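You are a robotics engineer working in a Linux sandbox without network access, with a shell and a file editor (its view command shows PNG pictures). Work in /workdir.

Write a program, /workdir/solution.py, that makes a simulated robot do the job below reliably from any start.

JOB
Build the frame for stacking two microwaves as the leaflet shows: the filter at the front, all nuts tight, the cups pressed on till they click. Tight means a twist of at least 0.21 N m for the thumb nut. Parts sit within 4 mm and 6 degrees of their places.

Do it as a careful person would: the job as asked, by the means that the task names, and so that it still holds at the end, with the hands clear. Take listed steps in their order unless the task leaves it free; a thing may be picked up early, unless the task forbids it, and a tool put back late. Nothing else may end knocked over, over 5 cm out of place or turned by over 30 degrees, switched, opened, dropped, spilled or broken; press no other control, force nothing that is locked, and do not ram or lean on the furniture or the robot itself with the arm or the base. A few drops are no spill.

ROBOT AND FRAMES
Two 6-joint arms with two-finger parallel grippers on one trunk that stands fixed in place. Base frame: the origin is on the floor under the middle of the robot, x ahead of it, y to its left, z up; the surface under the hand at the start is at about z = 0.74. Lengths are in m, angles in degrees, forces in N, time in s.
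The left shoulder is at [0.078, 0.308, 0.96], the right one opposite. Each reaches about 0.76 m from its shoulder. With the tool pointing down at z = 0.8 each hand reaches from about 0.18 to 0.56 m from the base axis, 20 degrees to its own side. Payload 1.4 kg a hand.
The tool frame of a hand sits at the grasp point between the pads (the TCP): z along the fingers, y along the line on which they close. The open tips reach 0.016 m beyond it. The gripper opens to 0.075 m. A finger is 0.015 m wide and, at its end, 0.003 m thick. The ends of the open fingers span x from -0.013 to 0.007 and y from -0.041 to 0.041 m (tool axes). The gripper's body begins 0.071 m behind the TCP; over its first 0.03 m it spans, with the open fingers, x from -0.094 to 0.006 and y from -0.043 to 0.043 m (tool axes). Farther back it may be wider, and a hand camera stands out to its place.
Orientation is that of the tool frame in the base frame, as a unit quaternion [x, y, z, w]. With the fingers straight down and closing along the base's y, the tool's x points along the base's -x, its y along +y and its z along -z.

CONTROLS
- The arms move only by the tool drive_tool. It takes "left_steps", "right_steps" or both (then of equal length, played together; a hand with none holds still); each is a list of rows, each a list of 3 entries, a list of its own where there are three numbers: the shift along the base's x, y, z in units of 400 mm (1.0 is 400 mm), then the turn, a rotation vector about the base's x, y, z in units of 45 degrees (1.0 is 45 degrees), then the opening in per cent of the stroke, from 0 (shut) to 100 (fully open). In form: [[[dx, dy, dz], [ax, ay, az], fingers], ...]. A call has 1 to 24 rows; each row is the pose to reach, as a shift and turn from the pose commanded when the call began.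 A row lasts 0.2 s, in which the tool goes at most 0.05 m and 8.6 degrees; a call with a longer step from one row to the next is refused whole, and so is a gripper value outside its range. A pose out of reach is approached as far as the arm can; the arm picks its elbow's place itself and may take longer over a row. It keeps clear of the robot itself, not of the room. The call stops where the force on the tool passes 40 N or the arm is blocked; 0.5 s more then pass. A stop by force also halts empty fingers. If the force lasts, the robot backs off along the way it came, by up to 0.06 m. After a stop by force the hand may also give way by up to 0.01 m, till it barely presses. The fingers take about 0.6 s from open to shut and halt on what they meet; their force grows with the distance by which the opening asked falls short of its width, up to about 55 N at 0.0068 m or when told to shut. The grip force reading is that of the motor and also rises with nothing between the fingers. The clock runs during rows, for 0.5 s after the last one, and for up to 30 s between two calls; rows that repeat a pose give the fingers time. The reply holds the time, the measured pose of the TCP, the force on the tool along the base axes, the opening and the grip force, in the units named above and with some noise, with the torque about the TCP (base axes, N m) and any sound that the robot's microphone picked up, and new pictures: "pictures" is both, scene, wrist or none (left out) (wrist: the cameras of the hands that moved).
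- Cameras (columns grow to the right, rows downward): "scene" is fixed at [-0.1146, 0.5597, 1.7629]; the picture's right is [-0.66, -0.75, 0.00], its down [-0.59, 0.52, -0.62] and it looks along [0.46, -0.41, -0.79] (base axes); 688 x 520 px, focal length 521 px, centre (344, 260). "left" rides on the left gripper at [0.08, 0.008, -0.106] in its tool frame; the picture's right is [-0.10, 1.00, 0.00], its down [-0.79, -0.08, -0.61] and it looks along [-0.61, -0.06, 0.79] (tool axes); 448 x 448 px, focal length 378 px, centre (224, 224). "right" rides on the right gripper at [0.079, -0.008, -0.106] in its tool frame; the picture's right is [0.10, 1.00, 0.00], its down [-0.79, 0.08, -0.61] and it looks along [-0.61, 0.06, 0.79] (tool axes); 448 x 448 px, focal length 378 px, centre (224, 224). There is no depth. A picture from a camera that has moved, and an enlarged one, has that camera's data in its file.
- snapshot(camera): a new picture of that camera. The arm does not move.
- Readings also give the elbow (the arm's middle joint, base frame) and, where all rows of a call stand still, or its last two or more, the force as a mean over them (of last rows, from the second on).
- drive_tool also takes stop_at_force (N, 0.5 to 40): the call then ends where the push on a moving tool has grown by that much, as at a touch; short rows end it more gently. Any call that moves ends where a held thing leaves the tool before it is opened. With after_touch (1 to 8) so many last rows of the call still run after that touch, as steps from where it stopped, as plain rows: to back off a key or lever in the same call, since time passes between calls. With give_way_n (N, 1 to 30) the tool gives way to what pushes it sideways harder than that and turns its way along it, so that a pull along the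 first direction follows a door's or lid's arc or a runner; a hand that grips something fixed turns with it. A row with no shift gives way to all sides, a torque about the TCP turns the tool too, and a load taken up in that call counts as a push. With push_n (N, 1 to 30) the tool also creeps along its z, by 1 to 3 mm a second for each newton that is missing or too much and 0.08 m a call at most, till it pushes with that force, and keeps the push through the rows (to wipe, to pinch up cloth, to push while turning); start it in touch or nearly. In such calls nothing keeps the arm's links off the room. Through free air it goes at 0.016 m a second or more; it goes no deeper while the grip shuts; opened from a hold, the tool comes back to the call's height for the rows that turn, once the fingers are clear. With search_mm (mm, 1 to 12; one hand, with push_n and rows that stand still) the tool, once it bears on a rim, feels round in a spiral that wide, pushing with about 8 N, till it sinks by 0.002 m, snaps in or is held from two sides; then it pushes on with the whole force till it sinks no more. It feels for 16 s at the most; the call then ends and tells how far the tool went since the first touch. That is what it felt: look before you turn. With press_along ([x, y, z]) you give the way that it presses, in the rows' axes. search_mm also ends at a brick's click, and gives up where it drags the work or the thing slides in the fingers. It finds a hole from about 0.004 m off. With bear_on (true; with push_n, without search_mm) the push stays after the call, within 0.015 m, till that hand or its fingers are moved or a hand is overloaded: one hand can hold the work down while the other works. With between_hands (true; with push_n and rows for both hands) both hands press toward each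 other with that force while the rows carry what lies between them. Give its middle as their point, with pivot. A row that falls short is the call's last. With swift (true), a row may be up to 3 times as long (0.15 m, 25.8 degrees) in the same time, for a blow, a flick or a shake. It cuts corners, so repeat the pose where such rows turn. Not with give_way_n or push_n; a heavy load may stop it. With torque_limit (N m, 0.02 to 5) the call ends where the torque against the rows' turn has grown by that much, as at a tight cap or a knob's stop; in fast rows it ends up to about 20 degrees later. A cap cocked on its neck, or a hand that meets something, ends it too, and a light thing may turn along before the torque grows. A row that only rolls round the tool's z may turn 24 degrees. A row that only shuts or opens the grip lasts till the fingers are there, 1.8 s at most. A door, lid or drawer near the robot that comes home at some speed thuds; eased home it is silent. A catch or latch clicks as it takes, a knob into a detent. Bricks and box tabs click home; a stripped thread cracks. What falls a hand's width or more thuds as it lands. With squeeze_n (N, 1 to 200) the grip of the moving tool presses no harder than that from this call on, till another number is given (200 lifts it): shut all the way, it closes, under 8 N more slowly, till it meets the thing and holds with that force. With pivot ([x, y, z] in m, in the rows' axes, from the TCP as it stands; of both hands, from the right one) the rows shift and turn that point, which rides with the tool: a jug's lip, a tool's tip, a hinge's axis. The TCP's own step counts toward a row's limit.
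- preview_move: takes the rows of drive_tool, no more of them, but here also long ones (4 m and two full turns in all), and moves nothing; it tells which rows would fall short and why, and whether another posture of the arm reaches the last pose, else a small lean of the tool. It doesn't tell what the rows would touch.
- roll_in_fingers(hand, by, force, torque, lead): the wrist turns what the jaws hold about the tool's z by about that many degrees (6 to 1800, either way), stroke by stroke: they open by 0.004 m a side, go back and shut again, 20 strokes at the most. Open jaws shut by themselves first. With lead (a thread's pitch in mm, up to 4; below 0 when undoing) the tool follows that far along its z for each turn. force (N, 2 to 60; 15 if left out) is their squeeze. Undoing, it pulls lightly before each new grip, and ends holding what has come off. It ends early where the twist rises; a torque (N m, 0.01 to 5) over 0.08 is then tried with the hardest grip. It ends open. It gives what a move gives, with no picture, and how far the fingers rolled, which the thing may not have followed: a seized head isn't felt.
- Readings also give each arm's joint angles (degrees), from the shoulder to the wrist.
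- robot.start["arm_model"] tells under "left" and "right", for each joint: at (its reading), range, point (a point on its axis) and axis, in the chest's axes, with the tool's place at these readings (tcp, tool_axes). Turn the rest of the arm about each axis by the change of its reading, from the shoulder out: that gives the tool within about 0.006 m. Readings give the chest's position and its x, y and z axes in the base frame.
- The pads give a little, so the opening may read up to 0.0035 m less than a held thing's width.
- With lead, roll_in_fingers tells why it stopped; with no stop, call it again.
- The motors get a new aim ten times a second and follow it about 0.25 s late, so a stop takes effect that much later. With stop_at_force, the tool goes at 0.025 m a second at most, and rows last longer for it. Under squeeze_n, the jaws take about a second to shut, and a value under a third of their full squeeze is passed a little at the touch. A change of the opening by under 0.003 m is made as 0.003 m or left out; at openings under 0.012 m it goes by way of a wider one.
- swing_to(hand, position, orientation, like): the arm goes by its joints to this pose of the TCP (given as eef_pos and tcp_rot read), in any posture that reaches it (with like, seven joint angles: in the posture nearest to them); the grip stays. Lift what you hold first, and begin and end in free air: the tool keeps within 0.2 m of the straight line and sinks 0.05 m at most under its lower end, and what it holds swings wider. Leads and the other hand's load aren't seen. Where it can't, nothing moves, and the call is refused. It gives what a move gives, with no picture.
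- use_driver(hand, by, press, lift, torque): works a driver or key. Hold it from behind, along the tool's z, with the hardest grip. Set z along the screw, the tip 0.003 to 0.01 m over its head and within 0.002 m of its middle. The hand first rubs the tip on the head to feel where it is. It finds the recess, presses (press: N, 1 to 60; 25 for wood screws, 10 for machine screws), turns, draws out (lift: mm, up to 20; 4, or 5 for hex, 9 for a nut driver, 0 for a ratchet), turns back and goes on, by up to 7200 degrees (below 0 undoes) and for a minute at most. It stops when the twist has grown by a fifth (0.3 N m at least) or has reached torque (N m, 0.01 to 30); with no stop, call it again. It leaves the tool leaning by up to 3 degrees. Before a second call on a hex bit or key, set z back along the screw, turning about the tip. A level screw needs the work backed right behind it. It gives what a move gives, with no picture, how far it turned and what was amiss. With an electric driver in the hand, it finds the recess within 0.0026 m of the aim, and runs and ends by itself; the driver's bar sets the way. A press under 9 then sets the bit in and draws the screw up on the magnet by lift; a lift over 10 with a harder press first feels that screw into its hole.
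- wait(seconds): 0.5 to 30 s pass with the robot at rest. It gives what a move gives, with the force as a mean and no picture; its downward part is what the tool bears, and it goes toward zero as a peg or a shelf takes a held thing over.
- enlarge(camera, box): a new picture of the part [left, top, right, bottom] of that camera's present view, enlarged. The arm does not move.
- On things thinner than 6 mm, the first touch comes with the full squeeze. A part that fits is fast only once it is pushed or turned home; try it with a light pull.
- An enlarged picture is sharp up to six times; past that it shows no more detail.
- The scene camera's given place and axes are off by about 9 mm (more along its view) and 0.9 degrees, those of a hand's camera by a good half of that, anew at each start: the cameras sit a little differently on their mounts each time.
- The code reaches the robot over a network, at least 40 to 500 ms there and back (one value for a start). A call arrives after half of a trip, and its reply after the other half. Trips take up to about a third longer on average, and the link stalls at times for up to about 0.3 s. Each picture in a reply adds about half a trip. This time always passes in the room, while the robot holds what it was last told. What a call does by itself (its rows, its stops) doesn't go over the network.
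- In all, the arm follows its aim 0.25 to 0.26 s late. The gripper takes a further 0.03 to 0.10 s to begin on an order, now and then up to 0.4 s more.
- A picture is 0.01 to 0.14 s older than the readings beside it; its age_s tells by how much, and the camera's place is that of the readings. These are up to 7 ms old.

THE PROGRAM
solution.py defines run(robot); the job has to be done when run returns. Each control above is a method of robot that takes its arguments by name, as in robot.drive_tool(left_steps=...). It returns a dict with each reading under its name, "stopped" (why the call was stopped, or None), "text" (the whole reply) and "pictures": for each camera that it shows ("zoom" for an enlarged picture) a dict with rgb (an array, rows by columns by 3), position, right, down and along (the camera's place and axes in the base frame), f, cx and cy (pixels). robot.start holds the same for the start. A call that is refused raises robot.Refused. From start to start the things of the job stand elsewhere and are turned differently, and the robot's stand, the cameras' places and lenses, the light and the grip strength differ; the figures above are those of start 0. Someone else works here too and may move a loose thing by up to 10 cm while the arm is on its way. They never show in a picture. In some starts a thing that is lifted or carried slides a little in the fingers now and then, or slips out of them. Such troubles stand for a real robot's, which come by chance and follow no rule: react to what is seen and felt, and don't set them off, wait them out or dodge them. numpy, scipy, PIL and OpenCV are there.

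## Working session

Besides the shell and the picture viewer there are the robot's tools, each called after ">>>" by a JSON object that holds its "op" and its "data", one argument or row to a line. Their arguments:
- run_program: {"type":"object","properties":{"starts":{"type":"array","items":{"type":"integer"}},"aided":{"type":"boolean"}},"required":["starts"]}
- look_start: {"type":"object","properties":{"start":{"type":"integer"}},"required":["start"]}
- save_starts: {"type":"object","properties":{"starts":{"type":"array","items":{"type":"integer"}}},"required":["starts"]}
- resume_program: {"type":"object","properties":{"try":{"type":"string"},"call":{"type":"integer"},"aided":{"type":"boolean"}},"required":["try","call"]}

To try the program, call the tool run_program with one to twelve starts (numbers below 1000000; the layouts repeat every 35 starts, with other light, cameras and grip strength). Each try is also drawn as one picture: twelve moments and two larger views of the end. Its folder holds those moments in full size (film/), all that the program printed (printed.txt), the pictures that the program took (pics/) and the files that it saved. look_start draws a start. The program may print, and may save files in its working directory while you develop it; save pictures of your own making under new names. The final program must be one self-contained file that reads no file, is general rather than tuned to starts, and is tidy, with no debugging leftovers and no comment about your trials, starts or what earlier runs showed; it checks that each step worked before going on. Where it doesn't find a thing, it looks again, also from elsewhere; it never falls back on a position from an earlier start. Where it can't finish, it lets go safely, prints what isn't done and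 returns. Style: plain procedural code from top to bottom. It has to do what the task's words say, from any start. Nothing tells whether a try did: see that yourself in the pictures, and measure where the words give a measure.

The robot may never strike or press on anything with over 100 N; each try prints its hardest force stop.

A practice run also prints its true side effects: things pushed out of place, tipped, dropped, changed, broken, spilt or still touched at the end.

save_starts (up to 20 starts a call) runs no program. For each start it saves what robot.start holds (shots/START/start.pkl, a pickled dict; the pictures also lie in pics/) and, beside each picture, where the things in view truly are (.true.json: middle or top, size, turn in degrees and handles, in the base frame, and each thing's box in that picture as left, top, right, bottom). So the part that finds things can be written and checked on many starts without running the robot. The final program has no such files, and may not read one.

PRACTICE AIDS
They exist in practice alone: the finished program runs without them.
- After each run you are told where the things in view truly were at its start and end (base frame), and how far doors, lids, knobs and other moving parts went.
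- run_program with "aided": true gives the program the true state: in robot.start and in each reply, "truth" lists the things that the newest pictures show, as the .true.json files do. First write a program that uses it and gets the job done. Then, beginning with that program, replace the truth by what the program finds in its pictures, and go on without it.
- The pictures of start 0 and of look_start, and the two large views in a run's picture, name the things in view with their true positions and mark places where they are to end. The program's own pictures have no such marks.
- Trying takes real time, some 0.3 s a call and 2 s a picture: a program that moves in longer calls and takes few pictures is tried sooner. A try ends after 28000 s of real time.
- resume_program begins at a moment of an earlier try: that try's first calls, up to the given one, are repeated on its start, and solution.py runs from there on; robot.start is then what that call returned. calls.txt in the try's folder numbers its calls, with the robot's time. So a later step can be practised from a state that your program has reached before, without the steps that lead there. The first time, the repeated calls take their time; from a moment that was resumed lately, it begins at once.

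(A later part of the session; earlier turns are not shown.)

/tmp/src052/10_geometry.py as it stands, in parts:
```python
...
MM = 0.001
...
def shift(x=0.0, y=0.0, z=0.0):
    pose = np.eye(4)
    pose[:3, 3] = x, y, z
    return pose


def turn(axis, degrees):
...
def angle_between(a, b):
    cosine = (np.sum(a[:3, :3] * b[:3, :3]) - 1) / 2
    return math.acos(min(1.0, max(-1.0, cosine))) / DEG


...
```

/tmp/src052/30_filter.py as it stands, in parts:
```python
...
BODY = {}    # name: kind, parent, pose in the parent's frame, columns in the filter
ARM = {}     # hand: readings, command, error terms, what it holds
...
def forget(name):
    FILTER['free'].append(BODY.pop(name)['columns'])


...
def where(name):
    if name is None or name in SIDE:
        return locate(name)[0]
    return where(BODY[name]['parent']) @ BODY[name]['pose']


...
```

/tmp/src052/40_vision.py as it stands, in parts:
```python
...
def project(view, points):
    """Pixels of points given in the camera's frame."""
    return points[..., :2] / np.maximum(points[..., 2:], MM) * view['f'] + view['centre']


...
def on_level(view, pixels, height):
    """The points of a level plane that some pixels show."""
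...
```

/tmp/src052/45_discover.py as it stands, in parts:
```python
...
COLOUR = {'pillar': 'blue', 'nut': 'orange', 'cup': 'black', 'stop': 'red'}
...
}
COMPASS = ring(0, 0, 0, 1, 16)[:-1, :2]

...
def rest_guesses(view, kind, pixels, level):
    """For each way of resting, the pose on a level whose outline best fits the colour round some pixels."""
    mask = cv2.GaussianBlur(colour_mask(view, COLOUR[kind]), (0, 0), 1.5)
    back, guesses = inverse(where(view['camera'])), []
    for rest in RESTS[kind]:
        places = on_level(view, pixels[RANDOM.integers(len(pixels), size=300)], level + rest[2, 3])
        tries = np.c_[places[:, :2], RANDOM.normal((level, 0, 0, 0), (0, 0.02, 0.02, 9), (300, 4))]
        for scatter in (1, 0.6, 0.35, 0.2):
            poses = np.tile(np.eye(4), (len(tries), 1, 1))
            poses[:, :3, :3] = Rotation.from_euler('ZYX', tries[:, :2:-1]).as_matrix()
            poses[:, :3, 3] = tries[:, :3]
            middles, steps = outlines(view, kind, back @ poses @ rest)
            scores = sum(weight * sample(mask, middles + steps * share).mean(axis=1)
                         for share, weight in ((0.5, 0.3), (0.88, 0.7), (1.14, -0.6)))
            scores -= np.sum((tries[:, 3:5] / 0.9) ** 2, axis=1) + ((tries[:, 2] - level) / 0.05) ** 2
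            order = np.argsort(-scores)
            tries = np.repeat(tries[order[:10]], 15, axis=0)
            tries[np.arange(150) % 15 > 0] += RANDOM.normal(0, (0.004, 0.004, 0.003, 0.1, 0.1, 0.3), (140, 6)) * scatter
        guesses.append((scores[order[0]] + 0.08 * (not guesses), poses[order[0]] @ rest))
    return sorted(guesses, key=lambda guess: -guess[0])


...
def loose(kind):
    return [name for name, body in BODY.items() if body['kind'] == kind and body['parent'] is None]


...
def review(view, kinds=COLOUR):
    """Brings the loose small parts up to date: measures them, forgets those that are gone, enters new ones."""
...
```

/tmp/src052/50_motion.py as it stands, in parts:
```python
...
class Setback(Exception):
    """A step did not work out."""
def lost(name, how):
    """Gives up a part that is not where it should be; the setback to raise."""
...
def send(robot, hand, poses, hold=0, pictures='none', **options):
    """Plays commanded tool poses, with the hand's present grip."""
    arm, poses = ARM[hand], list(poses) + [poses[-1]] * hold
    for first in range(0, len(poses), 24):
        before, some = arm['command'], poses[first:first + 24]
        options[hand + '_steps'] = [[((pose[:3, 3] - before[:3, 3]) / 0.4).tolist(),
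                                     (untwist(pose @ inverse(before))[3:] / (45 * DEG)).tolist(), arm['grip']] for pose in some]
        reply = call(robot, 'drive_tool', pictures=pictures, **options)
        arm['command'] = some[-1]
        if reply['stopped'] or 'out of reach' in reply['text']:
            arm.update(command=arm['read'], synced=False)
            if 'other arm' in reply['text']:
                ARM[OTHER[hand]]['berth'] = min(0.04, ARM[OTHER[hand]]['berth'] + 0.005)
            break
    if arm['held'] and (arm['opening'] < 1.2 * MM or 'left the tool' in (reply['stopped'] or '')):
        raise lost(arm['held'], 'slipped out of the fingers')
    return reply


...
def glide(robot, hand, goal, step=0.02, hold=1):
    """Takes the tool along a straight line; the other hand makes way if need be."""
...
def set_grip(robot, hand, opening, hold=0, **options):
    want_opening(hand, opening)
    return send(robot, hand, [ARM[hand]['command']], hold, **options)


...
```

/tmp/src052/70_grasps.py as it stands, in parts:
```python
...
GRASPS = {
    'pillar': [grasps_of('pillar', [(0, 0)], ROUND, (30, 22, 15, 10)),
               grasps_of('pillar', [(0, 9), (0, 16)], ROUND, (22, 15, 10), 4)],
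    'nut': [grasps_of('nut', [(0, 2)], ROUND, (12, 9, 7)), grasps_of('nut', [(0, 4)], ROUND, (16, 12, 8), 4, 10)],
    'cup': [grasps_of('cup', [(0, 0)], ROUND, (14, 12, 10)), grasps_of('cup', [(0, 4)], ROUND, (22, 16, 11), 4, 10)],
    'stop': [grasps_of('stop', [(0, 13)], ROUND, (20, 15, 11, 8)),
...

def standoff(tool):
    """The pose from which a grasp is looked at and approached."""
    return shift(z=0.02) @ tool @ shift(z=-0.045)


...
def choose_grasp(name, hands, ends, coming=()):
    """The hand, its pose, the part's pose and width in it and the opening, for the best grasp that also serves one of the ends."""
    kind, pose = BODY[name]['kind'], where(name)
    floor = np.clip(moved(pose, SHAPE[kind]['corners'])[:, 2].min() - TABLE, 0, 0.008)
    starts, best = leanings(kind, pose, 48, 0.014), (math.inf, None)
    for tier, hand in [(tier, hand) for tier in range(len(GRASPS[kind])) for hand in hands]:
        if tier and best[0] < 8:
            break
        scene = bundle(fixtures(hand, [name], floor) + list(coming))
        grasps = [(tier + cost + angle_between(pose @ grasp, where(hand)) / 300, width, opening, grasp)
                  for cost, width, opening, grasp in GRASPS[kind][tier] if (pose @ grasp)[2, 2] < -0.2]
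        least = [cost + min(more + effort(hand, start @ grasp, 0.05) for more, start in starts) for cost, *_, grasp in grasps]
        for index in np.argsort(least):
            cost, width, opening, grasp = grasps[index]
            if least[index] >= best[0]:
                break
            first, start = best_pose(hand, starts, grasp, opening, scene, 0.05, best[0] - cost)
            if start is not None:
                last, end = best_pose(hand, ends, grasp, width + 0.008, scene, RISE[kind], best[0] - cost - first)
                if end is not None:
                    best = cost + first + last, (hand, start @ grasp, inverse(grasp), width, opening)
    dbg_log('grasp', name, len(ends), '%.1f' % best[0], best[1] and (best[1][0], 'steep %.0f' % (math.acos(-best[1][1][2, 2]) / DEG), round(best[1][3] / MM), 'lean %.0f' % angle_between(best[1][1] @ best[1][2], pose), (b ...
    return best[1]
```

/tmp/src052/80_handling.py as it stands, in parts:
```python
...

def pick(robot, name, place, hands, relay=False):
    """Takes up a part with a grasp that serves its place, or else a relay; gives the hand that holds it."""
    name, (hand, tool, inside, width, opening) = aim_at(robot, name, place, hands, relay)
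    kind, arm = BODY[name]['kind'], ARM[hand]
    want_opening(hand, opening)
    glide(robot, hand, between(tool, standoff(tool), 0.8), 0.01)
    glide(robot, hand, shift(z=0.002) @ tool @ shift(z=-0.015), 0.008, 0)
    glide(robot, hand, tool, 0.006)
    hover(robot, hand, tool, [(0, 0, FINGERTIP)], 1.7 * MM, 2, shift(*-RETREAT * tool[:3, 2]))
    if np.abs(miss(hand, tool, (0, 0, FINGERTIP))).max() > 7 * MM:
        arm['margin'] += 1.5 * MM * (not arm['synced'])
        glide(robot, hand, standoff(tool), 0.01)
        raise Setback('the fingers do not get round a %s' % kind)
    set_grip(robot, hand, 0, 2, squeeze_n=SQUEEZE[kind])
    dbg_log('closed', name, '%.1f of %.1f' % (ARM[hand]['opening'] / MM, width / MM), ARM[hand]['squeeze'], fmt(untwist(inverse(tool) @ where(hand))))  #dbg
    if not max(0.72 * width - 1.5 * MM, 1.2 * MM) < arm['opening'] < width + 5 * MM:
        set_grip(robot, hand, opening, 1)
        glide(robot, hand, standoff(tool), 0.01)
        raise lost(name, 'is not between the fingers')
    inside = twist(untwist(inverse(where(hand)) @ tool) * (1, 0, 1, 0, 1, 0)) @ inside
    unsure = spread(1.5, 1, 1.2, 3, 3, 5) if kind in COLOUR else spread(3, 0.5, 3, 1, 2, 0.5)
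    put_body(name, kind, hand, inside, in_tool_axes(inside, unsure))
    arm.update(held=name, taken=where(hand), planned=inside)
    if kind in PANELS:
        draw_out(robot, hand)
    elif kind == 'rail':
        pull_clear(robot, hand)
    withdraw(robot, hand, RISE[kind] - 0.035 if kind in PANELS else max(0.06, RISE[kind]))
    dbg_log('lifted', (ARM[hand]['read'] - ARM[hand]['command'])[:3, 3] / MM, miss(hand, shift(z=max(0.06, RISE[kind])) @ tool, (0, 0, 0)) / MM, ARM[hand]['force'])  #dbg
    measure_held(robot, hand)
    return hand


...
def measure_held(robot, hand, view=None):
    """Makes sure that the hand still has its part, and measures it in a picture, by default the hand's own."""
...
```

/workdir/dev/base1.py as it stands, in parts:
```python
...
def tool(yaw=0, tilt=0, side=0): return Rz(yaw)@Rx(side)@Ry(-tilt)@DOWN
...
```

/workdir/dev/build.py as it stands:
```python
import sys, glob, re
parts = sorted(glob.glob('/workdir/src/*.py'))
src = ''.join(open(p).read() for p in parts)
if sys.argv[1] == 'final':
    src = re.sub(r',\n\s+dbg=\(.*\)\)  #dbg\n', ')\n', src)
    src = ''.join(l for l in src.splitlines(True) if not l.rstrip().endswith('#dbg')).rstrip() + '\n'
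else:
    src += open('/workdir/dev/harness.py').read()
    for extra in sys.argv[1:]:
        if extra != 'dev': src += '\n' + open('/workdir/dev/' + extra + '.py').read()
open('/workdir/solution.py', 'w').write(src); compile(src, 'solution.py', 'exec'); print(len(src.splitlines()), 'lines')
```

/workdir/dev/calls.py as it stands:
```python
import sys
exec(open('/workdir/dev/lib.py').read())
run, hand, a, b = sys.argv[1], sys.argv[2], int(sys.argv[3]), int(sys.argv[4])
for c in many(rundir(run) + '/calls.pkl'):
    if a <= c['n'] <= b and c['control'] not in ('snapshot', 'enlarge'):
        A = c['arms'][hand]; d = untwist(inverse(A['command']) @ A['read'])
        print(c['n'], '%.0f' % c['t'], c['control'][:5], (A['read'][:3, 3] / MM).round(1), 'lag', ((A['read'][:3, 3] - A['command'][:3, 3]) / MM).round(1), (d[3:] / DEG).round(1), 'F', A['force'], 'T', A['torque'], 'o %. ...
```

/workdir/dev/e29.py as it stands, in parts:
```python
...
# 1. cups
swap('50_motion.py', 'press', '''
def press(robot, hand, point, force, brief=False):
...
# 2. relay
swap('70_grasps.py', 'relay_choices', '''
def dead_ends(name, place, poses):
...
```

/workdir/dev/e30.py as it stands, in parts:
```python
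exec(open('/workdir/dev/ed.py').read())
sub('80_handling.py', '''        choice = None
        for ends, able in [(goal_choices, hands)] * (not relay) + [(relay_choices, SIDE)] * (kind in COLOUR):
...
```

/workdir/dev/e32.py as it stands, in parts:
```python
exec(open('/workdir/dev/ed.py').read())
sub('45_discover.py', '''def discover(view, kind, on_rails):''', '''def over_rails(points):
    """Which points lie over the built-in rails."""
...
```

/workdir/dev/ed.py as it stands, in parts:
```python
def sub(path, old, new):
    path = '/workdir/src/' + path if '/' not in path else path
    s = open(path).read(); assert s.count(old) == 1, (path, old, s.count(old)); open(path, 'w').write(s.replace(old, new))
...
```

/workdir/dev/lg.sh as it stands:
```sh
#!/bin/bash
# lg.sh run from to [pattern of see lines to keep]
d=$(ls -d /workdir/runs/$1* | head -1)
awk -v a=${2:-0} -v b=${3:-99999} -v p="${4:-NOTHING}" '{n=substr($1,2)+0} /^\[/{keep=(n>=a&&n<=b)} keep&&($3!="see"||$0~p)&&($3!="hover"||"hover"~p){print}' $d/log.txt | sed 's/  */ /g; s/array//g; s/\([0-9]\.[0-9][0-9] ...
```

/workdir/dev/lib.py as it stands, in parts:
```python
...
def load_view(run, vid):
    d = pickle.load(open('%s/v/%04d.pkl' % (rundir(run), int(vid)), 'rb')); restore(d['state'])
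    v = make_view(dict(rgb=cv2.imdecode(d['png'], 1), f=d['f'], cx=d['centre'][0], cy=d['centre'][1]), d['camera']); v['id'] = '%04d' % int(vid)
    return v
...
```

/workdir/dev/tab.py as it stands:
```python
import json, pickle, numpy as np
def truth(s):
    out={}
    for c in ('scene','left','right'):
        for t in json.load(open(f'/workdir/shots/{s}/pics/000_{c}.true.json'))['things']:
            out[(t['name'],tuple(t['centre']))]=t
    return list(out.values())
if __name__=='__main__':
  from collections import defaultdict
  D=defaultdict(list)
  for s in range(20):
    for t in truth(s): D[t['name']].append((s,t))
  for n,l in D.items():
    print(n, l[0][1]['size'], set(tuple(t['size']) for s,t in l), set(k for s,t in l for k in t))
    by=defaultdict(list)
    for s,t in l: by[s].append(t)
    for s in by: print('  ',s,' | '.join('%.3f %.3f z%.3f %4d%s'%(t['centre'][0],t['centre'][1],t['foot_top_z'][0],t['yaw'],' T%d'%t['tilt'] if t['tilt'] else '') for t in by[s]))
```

```bash
cd /workdir; grep -n "force" src/30_filter.py; cat > dev/e33.py <<'E'
exec(open('/workdir/dev/ed.py').read())
sub('50_motion.py', """    if arm['held'] and (arm['opening'] < 1.2 * MM or 'left the tool' in (reply['stopped'] or '')):
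        raise lost(arm['held'], 'slipped out of the fingers')
    return reply
""", """    if arm['held'] and 'left the tool' in (reply['stopped'] or ''):
        send(robot, hand, [arm['command']], 2)
        if BODY[arm['held']]['kind'] not in COLOUR or arm['opening'] > 9 * MM:
            raise Setback('a %s has turned in the fingers' % BODY[arm['held']]['kind'])
        raise lost(arm['held'], 'slipped out of the fingers')
    if arm['held'] and arm['opening'] < 1.2 * MM:
        raise lost(arm['held'], 'slipped out of the fingers')
    return reply
""")
sub('45_discover.py', """COMPASS = ring""", """# A nut may also lean on its hub and its rim, which its outline does not tell.
NUT_LEANINGS = [turn(2, yaw) @ turn(0, 40) for yaw in range(0, 360, 30)]
COMPASS = ring""")
sub('45_discover.py', """    return sorted(guesses, key=lambda guess: -guess[0])
""", """    guesses.sort(key=lambda guess: -guess[0])
    if kind == 'nut':
        middle = on_level(view, project(view, (back @ guesses[0][1])[:3, 3]), level + 0.009)[0]
        guesses += [(guesses[0][0] - 0.03, shift(*middle) @ leaning) for leaning in NUT_LEANINGS]
    return guesses
""")
sub('70_grasps.py', """

def standoff(tool):""", """FAILED_GRASPS = []  # tool poses in which a small part could not be taken


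def failures_at(tool, alike=0.0):
    \"\"\"How many grasps have failed near a tool pose, of those whose fingers closed along a line at least so alike.\"\"\"
    return sum(np.linalg.norm((tool - other)[:3, 3]) < 0.03 and abs(tool[:3, 1] @ other[:3, 1]) >= alike for other in FAILED_GRASPS)


def standoff(tool):""")
sub('70_grasps.py', """        grasps = [(tier + cost + angle_between(pose @ grasp, where(hand)) / 300, width, opening, grasp)
                  for cost, width, opening, grasp in GRASPS[kind][tier] if (pose @ grasp)[2, 2] < -0.2]
""", """        grasps = [(tier + cost + 2.5 * failures_at(pose @ grasp, 0.75) + angle_between(pose @ grasp, where(hand)) / 300,
                   width, opening, grasp) for cost, width, opening, grasp in GRASPS[kind][tier] if (pose @ grasp)[2, 2] < -0.2]
""")
sub('80_handling.py', """def pick(robot, name, place, hands, relay=False):""", """def give_up_grasp(robot, hand, name, tool, opening):
    \"\"\"Opens the hand and draws back from a grasp that has gone wrong; the setback to raise.\"\"\"
    if BODY[name]['kind'] in COLOUR:
        FAILED_GRASPS.append(tool)
    setback = lost(name, 'is not held properly')
    set_grip(robot, hand, opening, 1)
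    glide(robot, hand, standoff(tool), 0.01)
    return setback


def pick(robot, name, place, hands, relay=False):""")
sub('80_handling.py', """    if not max(0.72 * width - 1.5 * MM, 1.2 * MM) < arm['opening'] < width + 5 * MM:
        set_grip(robot, hand, opening, 1)
        glide(robot, hand, standoff(tool), 0.01)
        raise lost(name, 'is not between the fingers')
""", """    wary = kind in COLOUR and failures_at(tool) < 2
    cocked = wary and kind == 'nut' and arm['opening'] > 29.8 * MM
    if cocked or not max(0.72 * width - 1.5 * MM, 1.2 * MM) < arm['opening'] < width + 5 * MM:
        raise give_up_grasp(robot, hand, name, tool, opening)
""")
sub('80_handling.py', """    measure_held(robot, hand)
    return hand
""", """    if wary and arm['force'][2] < -4.3:  # something heavier, such as the board under it, is pinched with it
        glide(robot, hand, tool, 0.006)
        raise give_up_grasp(robot, hand, name, tool, opening)
    measure_held(robot, hand)
    return hand
""")
E
python3 dev/e33.py; sed -n '/^def take_readings/,/^def /p' src/30_filter.py; grep -n "def checkpoint" -A25 dev/dbg*.py | head -70
```

```text
174:                   opening=reply[hand + '_opening'], squeeze=reply[hand + '_gripper_force'],
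175:                   force=np.array(reply[hand + '_contact_force'], float), twist=reply[hand + '_wrist_torque'][2])
def take_readings(reply):
    """Notes where the arms are; their wander is forgotten as the joints move on."""
    for hand, arm in ARM.items():
        q, read = joint_reading(reply, hand), tool_reading(reply, hand)
        travel = q - arm['q']
        keep = np.exp(-np.linalg.norm(travel) / 40 - 0.05 * (np.abs(travel).max() > 0.15))
        wander = wander_columns(hand)
        FILTER['cov'][wander] *= keep
        FILTER['cov'][:, wander] *= keep
        FILTER['cov'][wander, wander] += np.diag(WANDER ** 2 * (1 - keep ** 2))
        arm['terms'][-6:] *= keep
        arm.update(q=q, read=read, rounding=inverse(arm_frames(hand, q)[6]) @ read,
                   swung=float(np.clip(arm['swung'] + travel[0] / 0.14, -1, 1)),
                   opening=reply[hand + '_opening'], squeeze=reply[hand + '_gripper_force'],
                   force=np.array(reply[hand + '_contact_force'], float), twist=reply[hand + '_wrist_torque'][2])


def camera_pose(picture):grep: dev/dbg*.py: No such file or directory
```

```bash
cd /workdir; python3 dev/build.py dev && python3 dev/smoke.py | grep -v "in top"; cat > dev/t61.py <<'E'
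import sys, time
exec(open('/workdir/dev/lib.py').read())
for run, ids in (('052_start45', [551, 553, 555, 557, 563, 565, 567, 585, 589, 541]), ('052_start49', [638, 640, 642]), ('052_start47', [558])):
  for i in ids:
    v = load_view(run, i)
    for a in ARM.values(): a['held'] = None
    for n in loose('nut'): forget(n)
    t0 = time.time()
    review(v, ['nut'])
    print(run, i, [((where(n)[:3, 3] / MM).round().tolist(), where(n)[:3, 2].round(2).tolist()) for n in loose('nut')], '%.1f s' % (time.time() - t0))
E
python3 dev/t61.py; ls runs/052_start49/ck runs/052_start47/ck runs/052_start45/ck
```

```text
2798 lines
unused: ['json', 'truths']
start ok [0.24   0.4927 0.975 ] [0.2403, 0.4937, 0.9767]
  see 0551 nut 1 True sup 0.88 n 51 sur 2.5 (-0.21 -1.24 -1.76 | -6.55 -17.22 7.62) new ['0.88', '0.84', '0.82', '0.85', '0.85', '0.85', '0.85', '0.85', '0.85', '0.85', '0.85', '0.85', '0.85', '0.85', '0.85'] share 1.00 seen 1.00 beside 0.00
052_start45 551 [([330.0, 425.0, 751.0], [-0.01, 0.62, 0.79])] 0.5 s
  see 0553 nut 1 True sup 0.89 n 80 sur 0.7 (0.48 0.73 -2.96 | 0.28 -0.89 2.32) new ['0.94', '0.87', '0.79', '0.91', '0.91', '0.91', '0.91', '0.91', '0.91', '0.91', '0.91', '0.91', '0.91', '0.91', '0.91'] share 1.00 seen 1.00 beside 0.00
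052_start45 553 [([331.0, 426.0, 751.0], [0.02, 0.65, 0.76])] 0.7 s
  see 0555 nut 1 True sup 0.93 n 81 sur 0.6 (0.55 0.70 -2.71 | 0.91 -0.51 0.40) new ['1.05', '0.96', '0.87', '1.02', '1.02', '1.02', '1.02', '1.02', '1.02', '1.02', '1.02', '1.02', '1.02', '1.02', '1.02'] share 1.00 seen 1.00 beside 0.00
052_start45 555 [([331.0, 426.0, 751.0], [0.01, 0.65, 0.76])] 0.6 s
  see 0557 nut 1 True sup 0.96 n 78 sur 1.5 (-0.57 0.26 -0.99 | 0.26 -1.43 -11.54) new ['0.95', '0.89', '0.88', '0.92', '0.92', '0.92', '0.92', '0.92', '0.92', '0.92', '0.92', '0.92', '0.92', '0.92', '0.92'] share 1.00 seen 1.00 beside 0.00
052_start45 557 [([331.0, 425.0, 752.0], [0.03, 0.64, 0.76])] 0.6 s
  see 0563 nut 1 True sup 0.94 n 82 sur 0.5 (-0.27 -2.24 -0.13 | 0.21 -1.13 -2.05) new ['0.91', '0.90', '0.85', '0.88', '0.88', '0.88', '0.88', '0.88', '0.88', '0.88', '0.88', '0.88', '0.88', '0.88', '0.88'] share 1.00 seen 1.00 beside 0.00
052_start45 563 [([331.0, 425.0, 751.0], [0.02, 0.65, 0.76])] 0.7 s
  see 0565 nut 1 True sup 0.97 n 80 sur 0.8 (0.29 0.96 -2.38 | 0.69 -1.30 4.47) new ['1.05', '0.97', '0.88', '1.02', '1.02', '1.02', '1.02', '1.02', '1.02', '1.02', '1.02', '1.02', '1.02', '1.02', '1.02'] share 1.00 seen 1.00 beside 0.00
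052_start45 565 [([331.0, 427.0, 752.0], [0.02, 0.65, 0.76])] 0.6 s
  see 0567 nut 1 True sup 0.91 n 80 sur 0.4 (0.54 0.02 -0.93 | 0.31 -1.30 2.53) new ['0.93', '0.89', '0.88', '0.90', '0.90', '0.90', '0.90', '0.90', '0.90', '0.90', '0.90', '0.90', '0.90', '0.90', '0.90'] share 1.00 seen 1.00 beside 0.00
052_start45 567 [([332.0, 425.0, 752.0], [0.02, 0.65, 0.76])] 0.6 s
  see 0585 nut 1 True sup 0.94 n 81 sur 0.8 (-0.38 -2.31 -0.87 | 0.05 -1.02 4.69) new ['0.94', '0.84', '0.81', '0.91', '0.91', '0.91', '0.91', '0.91', '0.91', '0.91', '0.91', '0.91', '0.91', '0.91', '0.91'] share 1.00 seen 1.00 beside 0.00
052_start45 585 [([331.0, 426.0, 751.0], [0.02, 0.64, 0.76])] 0.6 s
  see 0589 nut 1 True sup 0.95 n 80 sur 1.1 (-0.63 -2.06 -0.72 | 0.23 -1.02 8.20) new ['0.91', '0.86', '0.78', '0.88', '0.88', '0.88', '0.88', '0.88', '0.88', '0.88', '0.88', '0.88', '0.88', '0.88', '0.88'] share 1.00 seen 1.00 beside 0.00
052_start45 589 [([331.0, 426.0, 751.0], [0.02, 0.65, 0.76])] 0.6 s
  see 0541 nut 1 True sup 0.90 n 84 sur 0.8 (-0.59 -1.13 1.85 | 0.92 0.19 5.29) new ['1.06', '0.98', '0.89', '1.03', '1.03', '1.03', '1.03', '1.03', '1.03', '1.03', '1.03', '1.03', '1.03', '1.03', '1.03'] share 1.00 seen 1.00 beside 0.00
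052_start45 541 [([297.0, 539.0, 753.0], [0.0, -0.01, 1.0])] 0.7 s
  see 0638 nut 1 True sup 0.85 n 87 sur 3.2 (0.12 -0.34 2.34 | -20.05 -13.27 -8.80) new ['1.05', '0.96', '0.89', '1.02', '1.02', '1.02', '1.02', '1.02', '1.02', '1.02', '1.02', '1.02', '1.02', '1.02', '1.02'] share 1.00 seen 1.00 beside 0.00
052_start49 638 [([391.0, -456.0, 755.0], [-0.43, 0.07, 0.9])] 0.7 s
  see 0640 nut 1 True sup 0.97 n 86 sur 2.3 (0.28 1.37 -3.70 | 5.23 1.01 16.03) new ['1.06', '0.97', '0.87', '1.03', '1.03', '1.03', '1.03', '1.03', '1.03', '1.03', '1.03', '1.03', '1.03', '1.03', '1.03'] share 1.00 seen 1.00 beside 0.00
052_start49 640 [([394.0, -456.0, 751.0], [-0.71, -0.03, 0.71])] 0.8 s
  see 0642 nut 1 True sup 0.94 n 88 sur 1.3 (0.81 0.93 -3.01 | 5.22 1.06 7.56) new ['1.06', '0.98', '0.88', '1.03', '1.03', '1.03', '1.03', '1.03', '1.03', '1.03', '1.03', '1.03', '1.03', '1.03', '1.03'] share 1.00 seen 1.00 beside 0.00
052_start49 642 [([394.0, -455.0, 751.0], [-0.71, -0.02, 0.71])] 0.7 s
  see 0558 nut 1 True sup 0.95 n 78 sur 0.8 (-2.33 -1.41 2.96 | -0.06 2.38 -0.52) new ['1.06', '0.96', '0.93', '1.03', '1.03', '1.03', '1.03', '1.03', '1.03', '1.03', '1.03', '1.03', '1.03', '1.03', '1.03'] share 1.00 seen 1.00 beside 0.00
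052_start47 558 [([371.0, 637.0, 754.0], [0.0, 0.0, 1.0])] 0.7 s
runs/052_start45/ck:
0074_t1363_1_pillar.pkl
0096_t1828_2_pillar.pkl
0117_t2225_3_pillar.pkl
0145_t2880_4_pillar.pkl
0165_t3252_5_long_vent.pkl
0247_t4454_6_short_vent.pkl
0297_t5363_7_short_vent.pkl
0342_t6158_8_filter.pkl
0392_t6993_9_rail.pkl
0427_t7589_10_rail.pkl
0463_t8221_11_nut.pkl
0538_t10332_12_nut.pkl
0681_t13532_13_nut.pkl
0763_t15900_14_nut.pkl
0830_t17539_15_cup.pkl
0866_t18285_16_cup.pkl
0903_t18982_17_cup.pkl
0943_t19878_18_cup.pkl
0981_t20633_19_stop.pkl
1017_t21463_20_stop.pkl

runs/052_start47/ck:
0074_t1448_1_pillar.pkl
0127_t2578_2_pillar.pkl
0165_t3560_3_pillar.pkl
0195_t4228_4_pillar.pkl
0217_t4650_5_long_vent.pkl
0345_t6466_6_short_vent.pkl
0391_t7290_7_short_vent.pkl
0441_t8210_8_filter.pkl
0490_t9036_9_rail.pkl
0522_t9616_10_rail.pkl
0555_t10221_11_nut.pkl
0631_t12569_12_nut.pkl
0749_t15245_13_nut.pkl
0859_t17891_14_nut.pkl
0933_t19716_15_cup.pkl
1083_t22635_16_cup.pkl
1202_t24928_17_cup.pkl

runs/052_start49/ck:
0074_t1562_1_pillar.pkl
0101_t2253_2_pillar.pkl
0121_t2658_3_pillar.pkl
0142_t3108_4_pillar.pkl
0166_t3629_5_long_vent.pkl
0210_t4523_6_short_vent.pkl
0258_t5464_7_short_vent.pkl
0302_t6364_8_filter.pkl
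0347_t7345_9_rail.pkl
0384_t8119_10_rail.pkl
0416_t8765_11_nut.pkl
0489_t10914_12_nut.pkl
0560_t12812_13_nut.pkl
0636_t15134_14_nut.pkl
```

```bash
cd /workdir; grep "SETBACK" runs/052_start*/log.txt | sed 's/runs.052_start//; s/.log.txt:/ /; s/SETBACK//' | awk '{k=$1; $1=""; $3=""; a[k]=a[k] ";" $0} END{for(k in a) print k, a[k]}' | cut -c1-700; bash dev/lg.sh 052_start35 505 540 | cut -c1-200 | head -40; python3 dev/calls.py 052_start35 left 519 526;  python3 dev/calls.py 052_start35 right 519 526
```

```text
35 ; [523  the hand is stopped at a nut
36 ; [922  a stop is not between the fingers; [934  a stop is not where it was; [942  a stop is out of reach; [958  a stop is out of reach; [973  a stop is out of reach; [982  a stop is out of reach
38 ; [78  a stop is not where it was; [85  a stop is out of reach; [417  a filter does not go in; [440  a filter does not go in; [483  a filter does not go in; [528  a filter does not go in
43 ; [819  a cup is not where it was; [981  a stop is not where it was; [995  a stop is out of reach; [1009  a stop is out of reach; [1061  a stop does not go in
45 ; [548  a nut slipped out of the fingers; [559  a nut is not where it was; [573  a nut is out of reach; [577  a nut is not where it was; [597  the nut in the hand cannot be made out; [599  the nut in the hand cannot be made out; [601  the nut in the hand cannot be made out; [610  a nut is not where it was
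47 ; [100  a pillar does not sit in its place; [168  a pillar is not where it was; [290  a long vent does not go in; [633  a nut is not where it was; [677  a nut is not where it was; [944  a cup is not where it was; [952  a cup is not where it was; [960  a cup is not where it was; [1232  a cup is not where it was; [1240  a cup is not where it was; [1274  a cup is not where it was
49 ; [77  a pillar is not where it was; [659  a nut slipped out of the fingers; [664  a nut is not where it was; [735  no nut is to be found; [799  no nut is to be found; [865  no nut is to be found; [933  no nut is to be found; [999  no nut is to be found; [1065  no nut is to be found; [1133  no nut is to be found; [1197  no nut is to be found
50 ; [141  a pillar is not where it was; [543  a nut is not where it was; [946  a stop is not between the fingers
51 ; [852  a stop is not between the fingers
52 ; [84  a pillar is not between the fingers; [110  a pillar is not where it was; [397  a filter does not go in
54 ; [884  a cup is not where it was
[506 981s] stroke 8 3.6 [ 0.8 -0. 0.5] 29.6 15.3 0.03 [-5.7 -1.7 -0.8]
[508 990s] stroke 9 3.1 [-0.7 -0.3 -0.2] 28.9 11.7 0.05 [-6.7 -2.6 -1.5]
[511 1000s] stroke 10 2.6 [ 0.6 1. -0.2] 29.6 10.7 0.08 [-7.6 -1.7 -0.9]
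[513 1009s] stroke 11 2.2 [-0.4 -0.7 -0.1] 28.6 14.9 0.06 [-6.2 -1.4 0.2]
[515 1018s] stroke 12 1.7 [ 0.5 -0.7 0.8] 29.6 15.3 0.04 [-5. -2.4 -0.6]
[517 1027s] stroke 13 1.2 [0.6 0.3 0. ] 28.9 12.0 0.05 [-4.3 -1.7 0.3]
[519 1036s] stroke 14 0.7 [-0.1 0.8 0.8] 29.6 15.0 0.06 [-3.2 -1.4 -0.5]
[522 1047s] stroke 15 0.3 [ 0.4 0.8 -0.5] 28.9 11.6 0.06 [-3.1 -1.7 0.2]
[523 1050s] REPLY drive_tool stopped in row 9 (left hand): the force on the tool passed its limit at 40 N (the readings are from after the stop); the 
[523 1050s] SETBACK the hand is stopped at a nut
[523 1050s] strokes 35 120.0
[528 1061s] stroke 0 0.7 [ 0.3 -0.1 2.6] 29.6 12.1 0.16 [-5.5 -1.1 -0.2]
[530 1068s] stroke 1 0.3 [2. 1.8 2.3] 29.2 10.0 0.11 [0.7 0.5 0.1]
[532 1076s] stroke 2 -0.1 [0.7 0.2 1.1] 28.9 10.8 0.16 [-3.6 -1.1 -0.3]
519 1036 drive [619.1 255.6 828.6] lag [ 6.5 26.6  9.1] [94.6 -4.8 96. ] F [-3.2 -1.4 -0.5] T [0.0, 0.07, 0.06] o 29.6 15.0
520 1040 drive [613.7 230.9 822.4] lag [ -4.7 -23.9  -2. ] [-95.    3.8 -96.1] F [-5.6  2.   0.8] T [-0.04, 0.01, -0.04] o 49.6 0.0
521 1041 drive [613.7 230.8 822.5] lag [1.1 2.1 3.8] [ 0.4  0.  -0.2] F [-5.2  1.4  0.7] T [-0.06, -0.01, -0.02] o 49.6 0.1
522 1047 drive [618.9 256.  827.7] lag [ 6.3 27.3  9. ] [94.5 -4.5 95.8] F [-3.1 -1.7  0.2] T [0.01, 0.13, 0.06] o 28.9 11.6
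523 1050 drive [608.1 246.  830.4] lag [-10.4  -8.4   6.4] [-44.    2.8 -44.4] F [-0.5  0.8  0.2] T [-0.02, -0.01, 0.04] o 49.6 0.0
524 1050 swing [608.1 245.9 830.4] lag [ 0.  -0.1  0. ] [-0.2 -0.1 -0.1] F [ 0.   0.4 -1. ] T [-0.02, 0.03, 0.02] o 49.6 0.0
525 1053 drive [614.3 231.5 857.7] lag [  6.2 -14.5  27.3] [-40.2  10.  -51. ] F [-4.9  1.3  0. ] T [-0.01, -0.04, -0.09] o 49.6 0.1
526 1055 drive [614.7 234.9 828.8] lag [  1.2   4.1 -24.1] [ 0.2  0.1 -0.3] F [ 0.2 -1.4  1.1] T [-0.01, -0.01, 0.02] o 49.6 0.0
519 1036 drive [ 269.3 -450.4 1093. ] lag [0.4 1.3 1.2] [-0.2  0.3 -0.3] F [ 0.5  0.3 -0.7] T [-0.01, 0.02, 0.02] o 56.8 0.1
520 1040 drive [ 269.3 -450.4 1093. ] lag [0.4 1.3 1.2] [-0.2  0.3 -0.3] F [0.4 0.6 1. ] T [0.02, 0.0, 0.04] o 56.8 0.1
521 1041 drive [ 269.3 -450.4 1093. ] lag [0.4 1.3 1.2] [-0.2  0.3 -0.3] F [0.2 0.  0.7] T [0.01, 0.01, 0.01] o 56.8 0.1
522 1047 drive [ 269.3 -450.4 1093. ] lag [0.4 1.3 1.2] [-0.2  0.3 -0.3] F [ 0.   0.2 -0.6] T [-0.04, 0.02, 0.03] o 56.8 0.2
523 1050 drive [ 269.3 -450.3 1093. ] lag [0.4 1.4 1.2] [-0.2  0.3 -0.3] F [-0.1  0.1 -0.1] T [0.05, 0.02, 0.03] o 56.8 0.2
524 1050 swing [ 269.4 -450.2 1093. ] lag [0.5 1.5 1.2] [-0.2  0.3 -0.3] F [ 0.9 -0.2 -0.9] T [0.01, -0.02, -0.04] o 56.8 0.0
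525 1053 drive [ 269.4 -450.2 1093. ] lag [0.5 1.5 1.2] [-0.2  0.3 -0.3] F [-0.3 -0.3  0.8] T [0.02, -0.02, 0.04] o 56.8 0.1
526 1055 drive [ 269.4 -450.2 1093. ] lag [0.5 1.5 1.2] [-0.2  0.3 -0.3] F [-0.2  0.4 -0.3] T [0.01, -0.01, 0.0] o 56.8 0.0
```

```bash
cd /workdir; grep -n "def dbg_setback" -A8 dev/*.py | head -14; cp -r src /tmp/src053
```

```text
dev/harness.py:62:def dbg_setback():
dev/harness.py-63-    DBG['setbacks'] += 1
dev/harness.py-64-    if DBG['setbacks'] > DBG['max_setbacks']: raise RuntimeError('too many setbacks')
dev/harness.py-65-JOB = {}
dev/harness.py-66-DBG['max_setbacks'] = 10
dev/harness.py-67-_start_filter = start_filter
dev/harness.py-68-def start_filter(start):
dev/harness.py-69-    if start.get('t', 0) < 0.2: _start_filter(start)
dev/harness.py-70-_get_bearings = get_bearings
```

```bash
cd /workdir; sed -i "s/DBG\['max_setbacks'\] = 10/DBG['max_setbacks'] = 14/" dev/harness.py; python3 dev/build.py final; python3 - <<'E'
import ast,re
s=open('/workdir/solution.py').read(); ast.parse(s); print(len(s.splitlines()), 'dbg' in s, max(map(len,s.splitlines())))
E
cp solution.py /tmp/final053.py; python3 -m pyflakes solution.py 2>&1 | head; python3 dev/build.py dev && python3 dev/smoke.py | grep -v "in top"; nproc; df -h /workdir | tail -1
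```

```text
2690 lines
2690 False 132
python3.13: No module named pyflakes
2798 lines
unused: ['json', 'truths']
start ok [0.24   0.4927 0.975 ] [0.2403, 0.4937, 0.9767]
2
/dev/vda        252G   12G   70G  15% /
```

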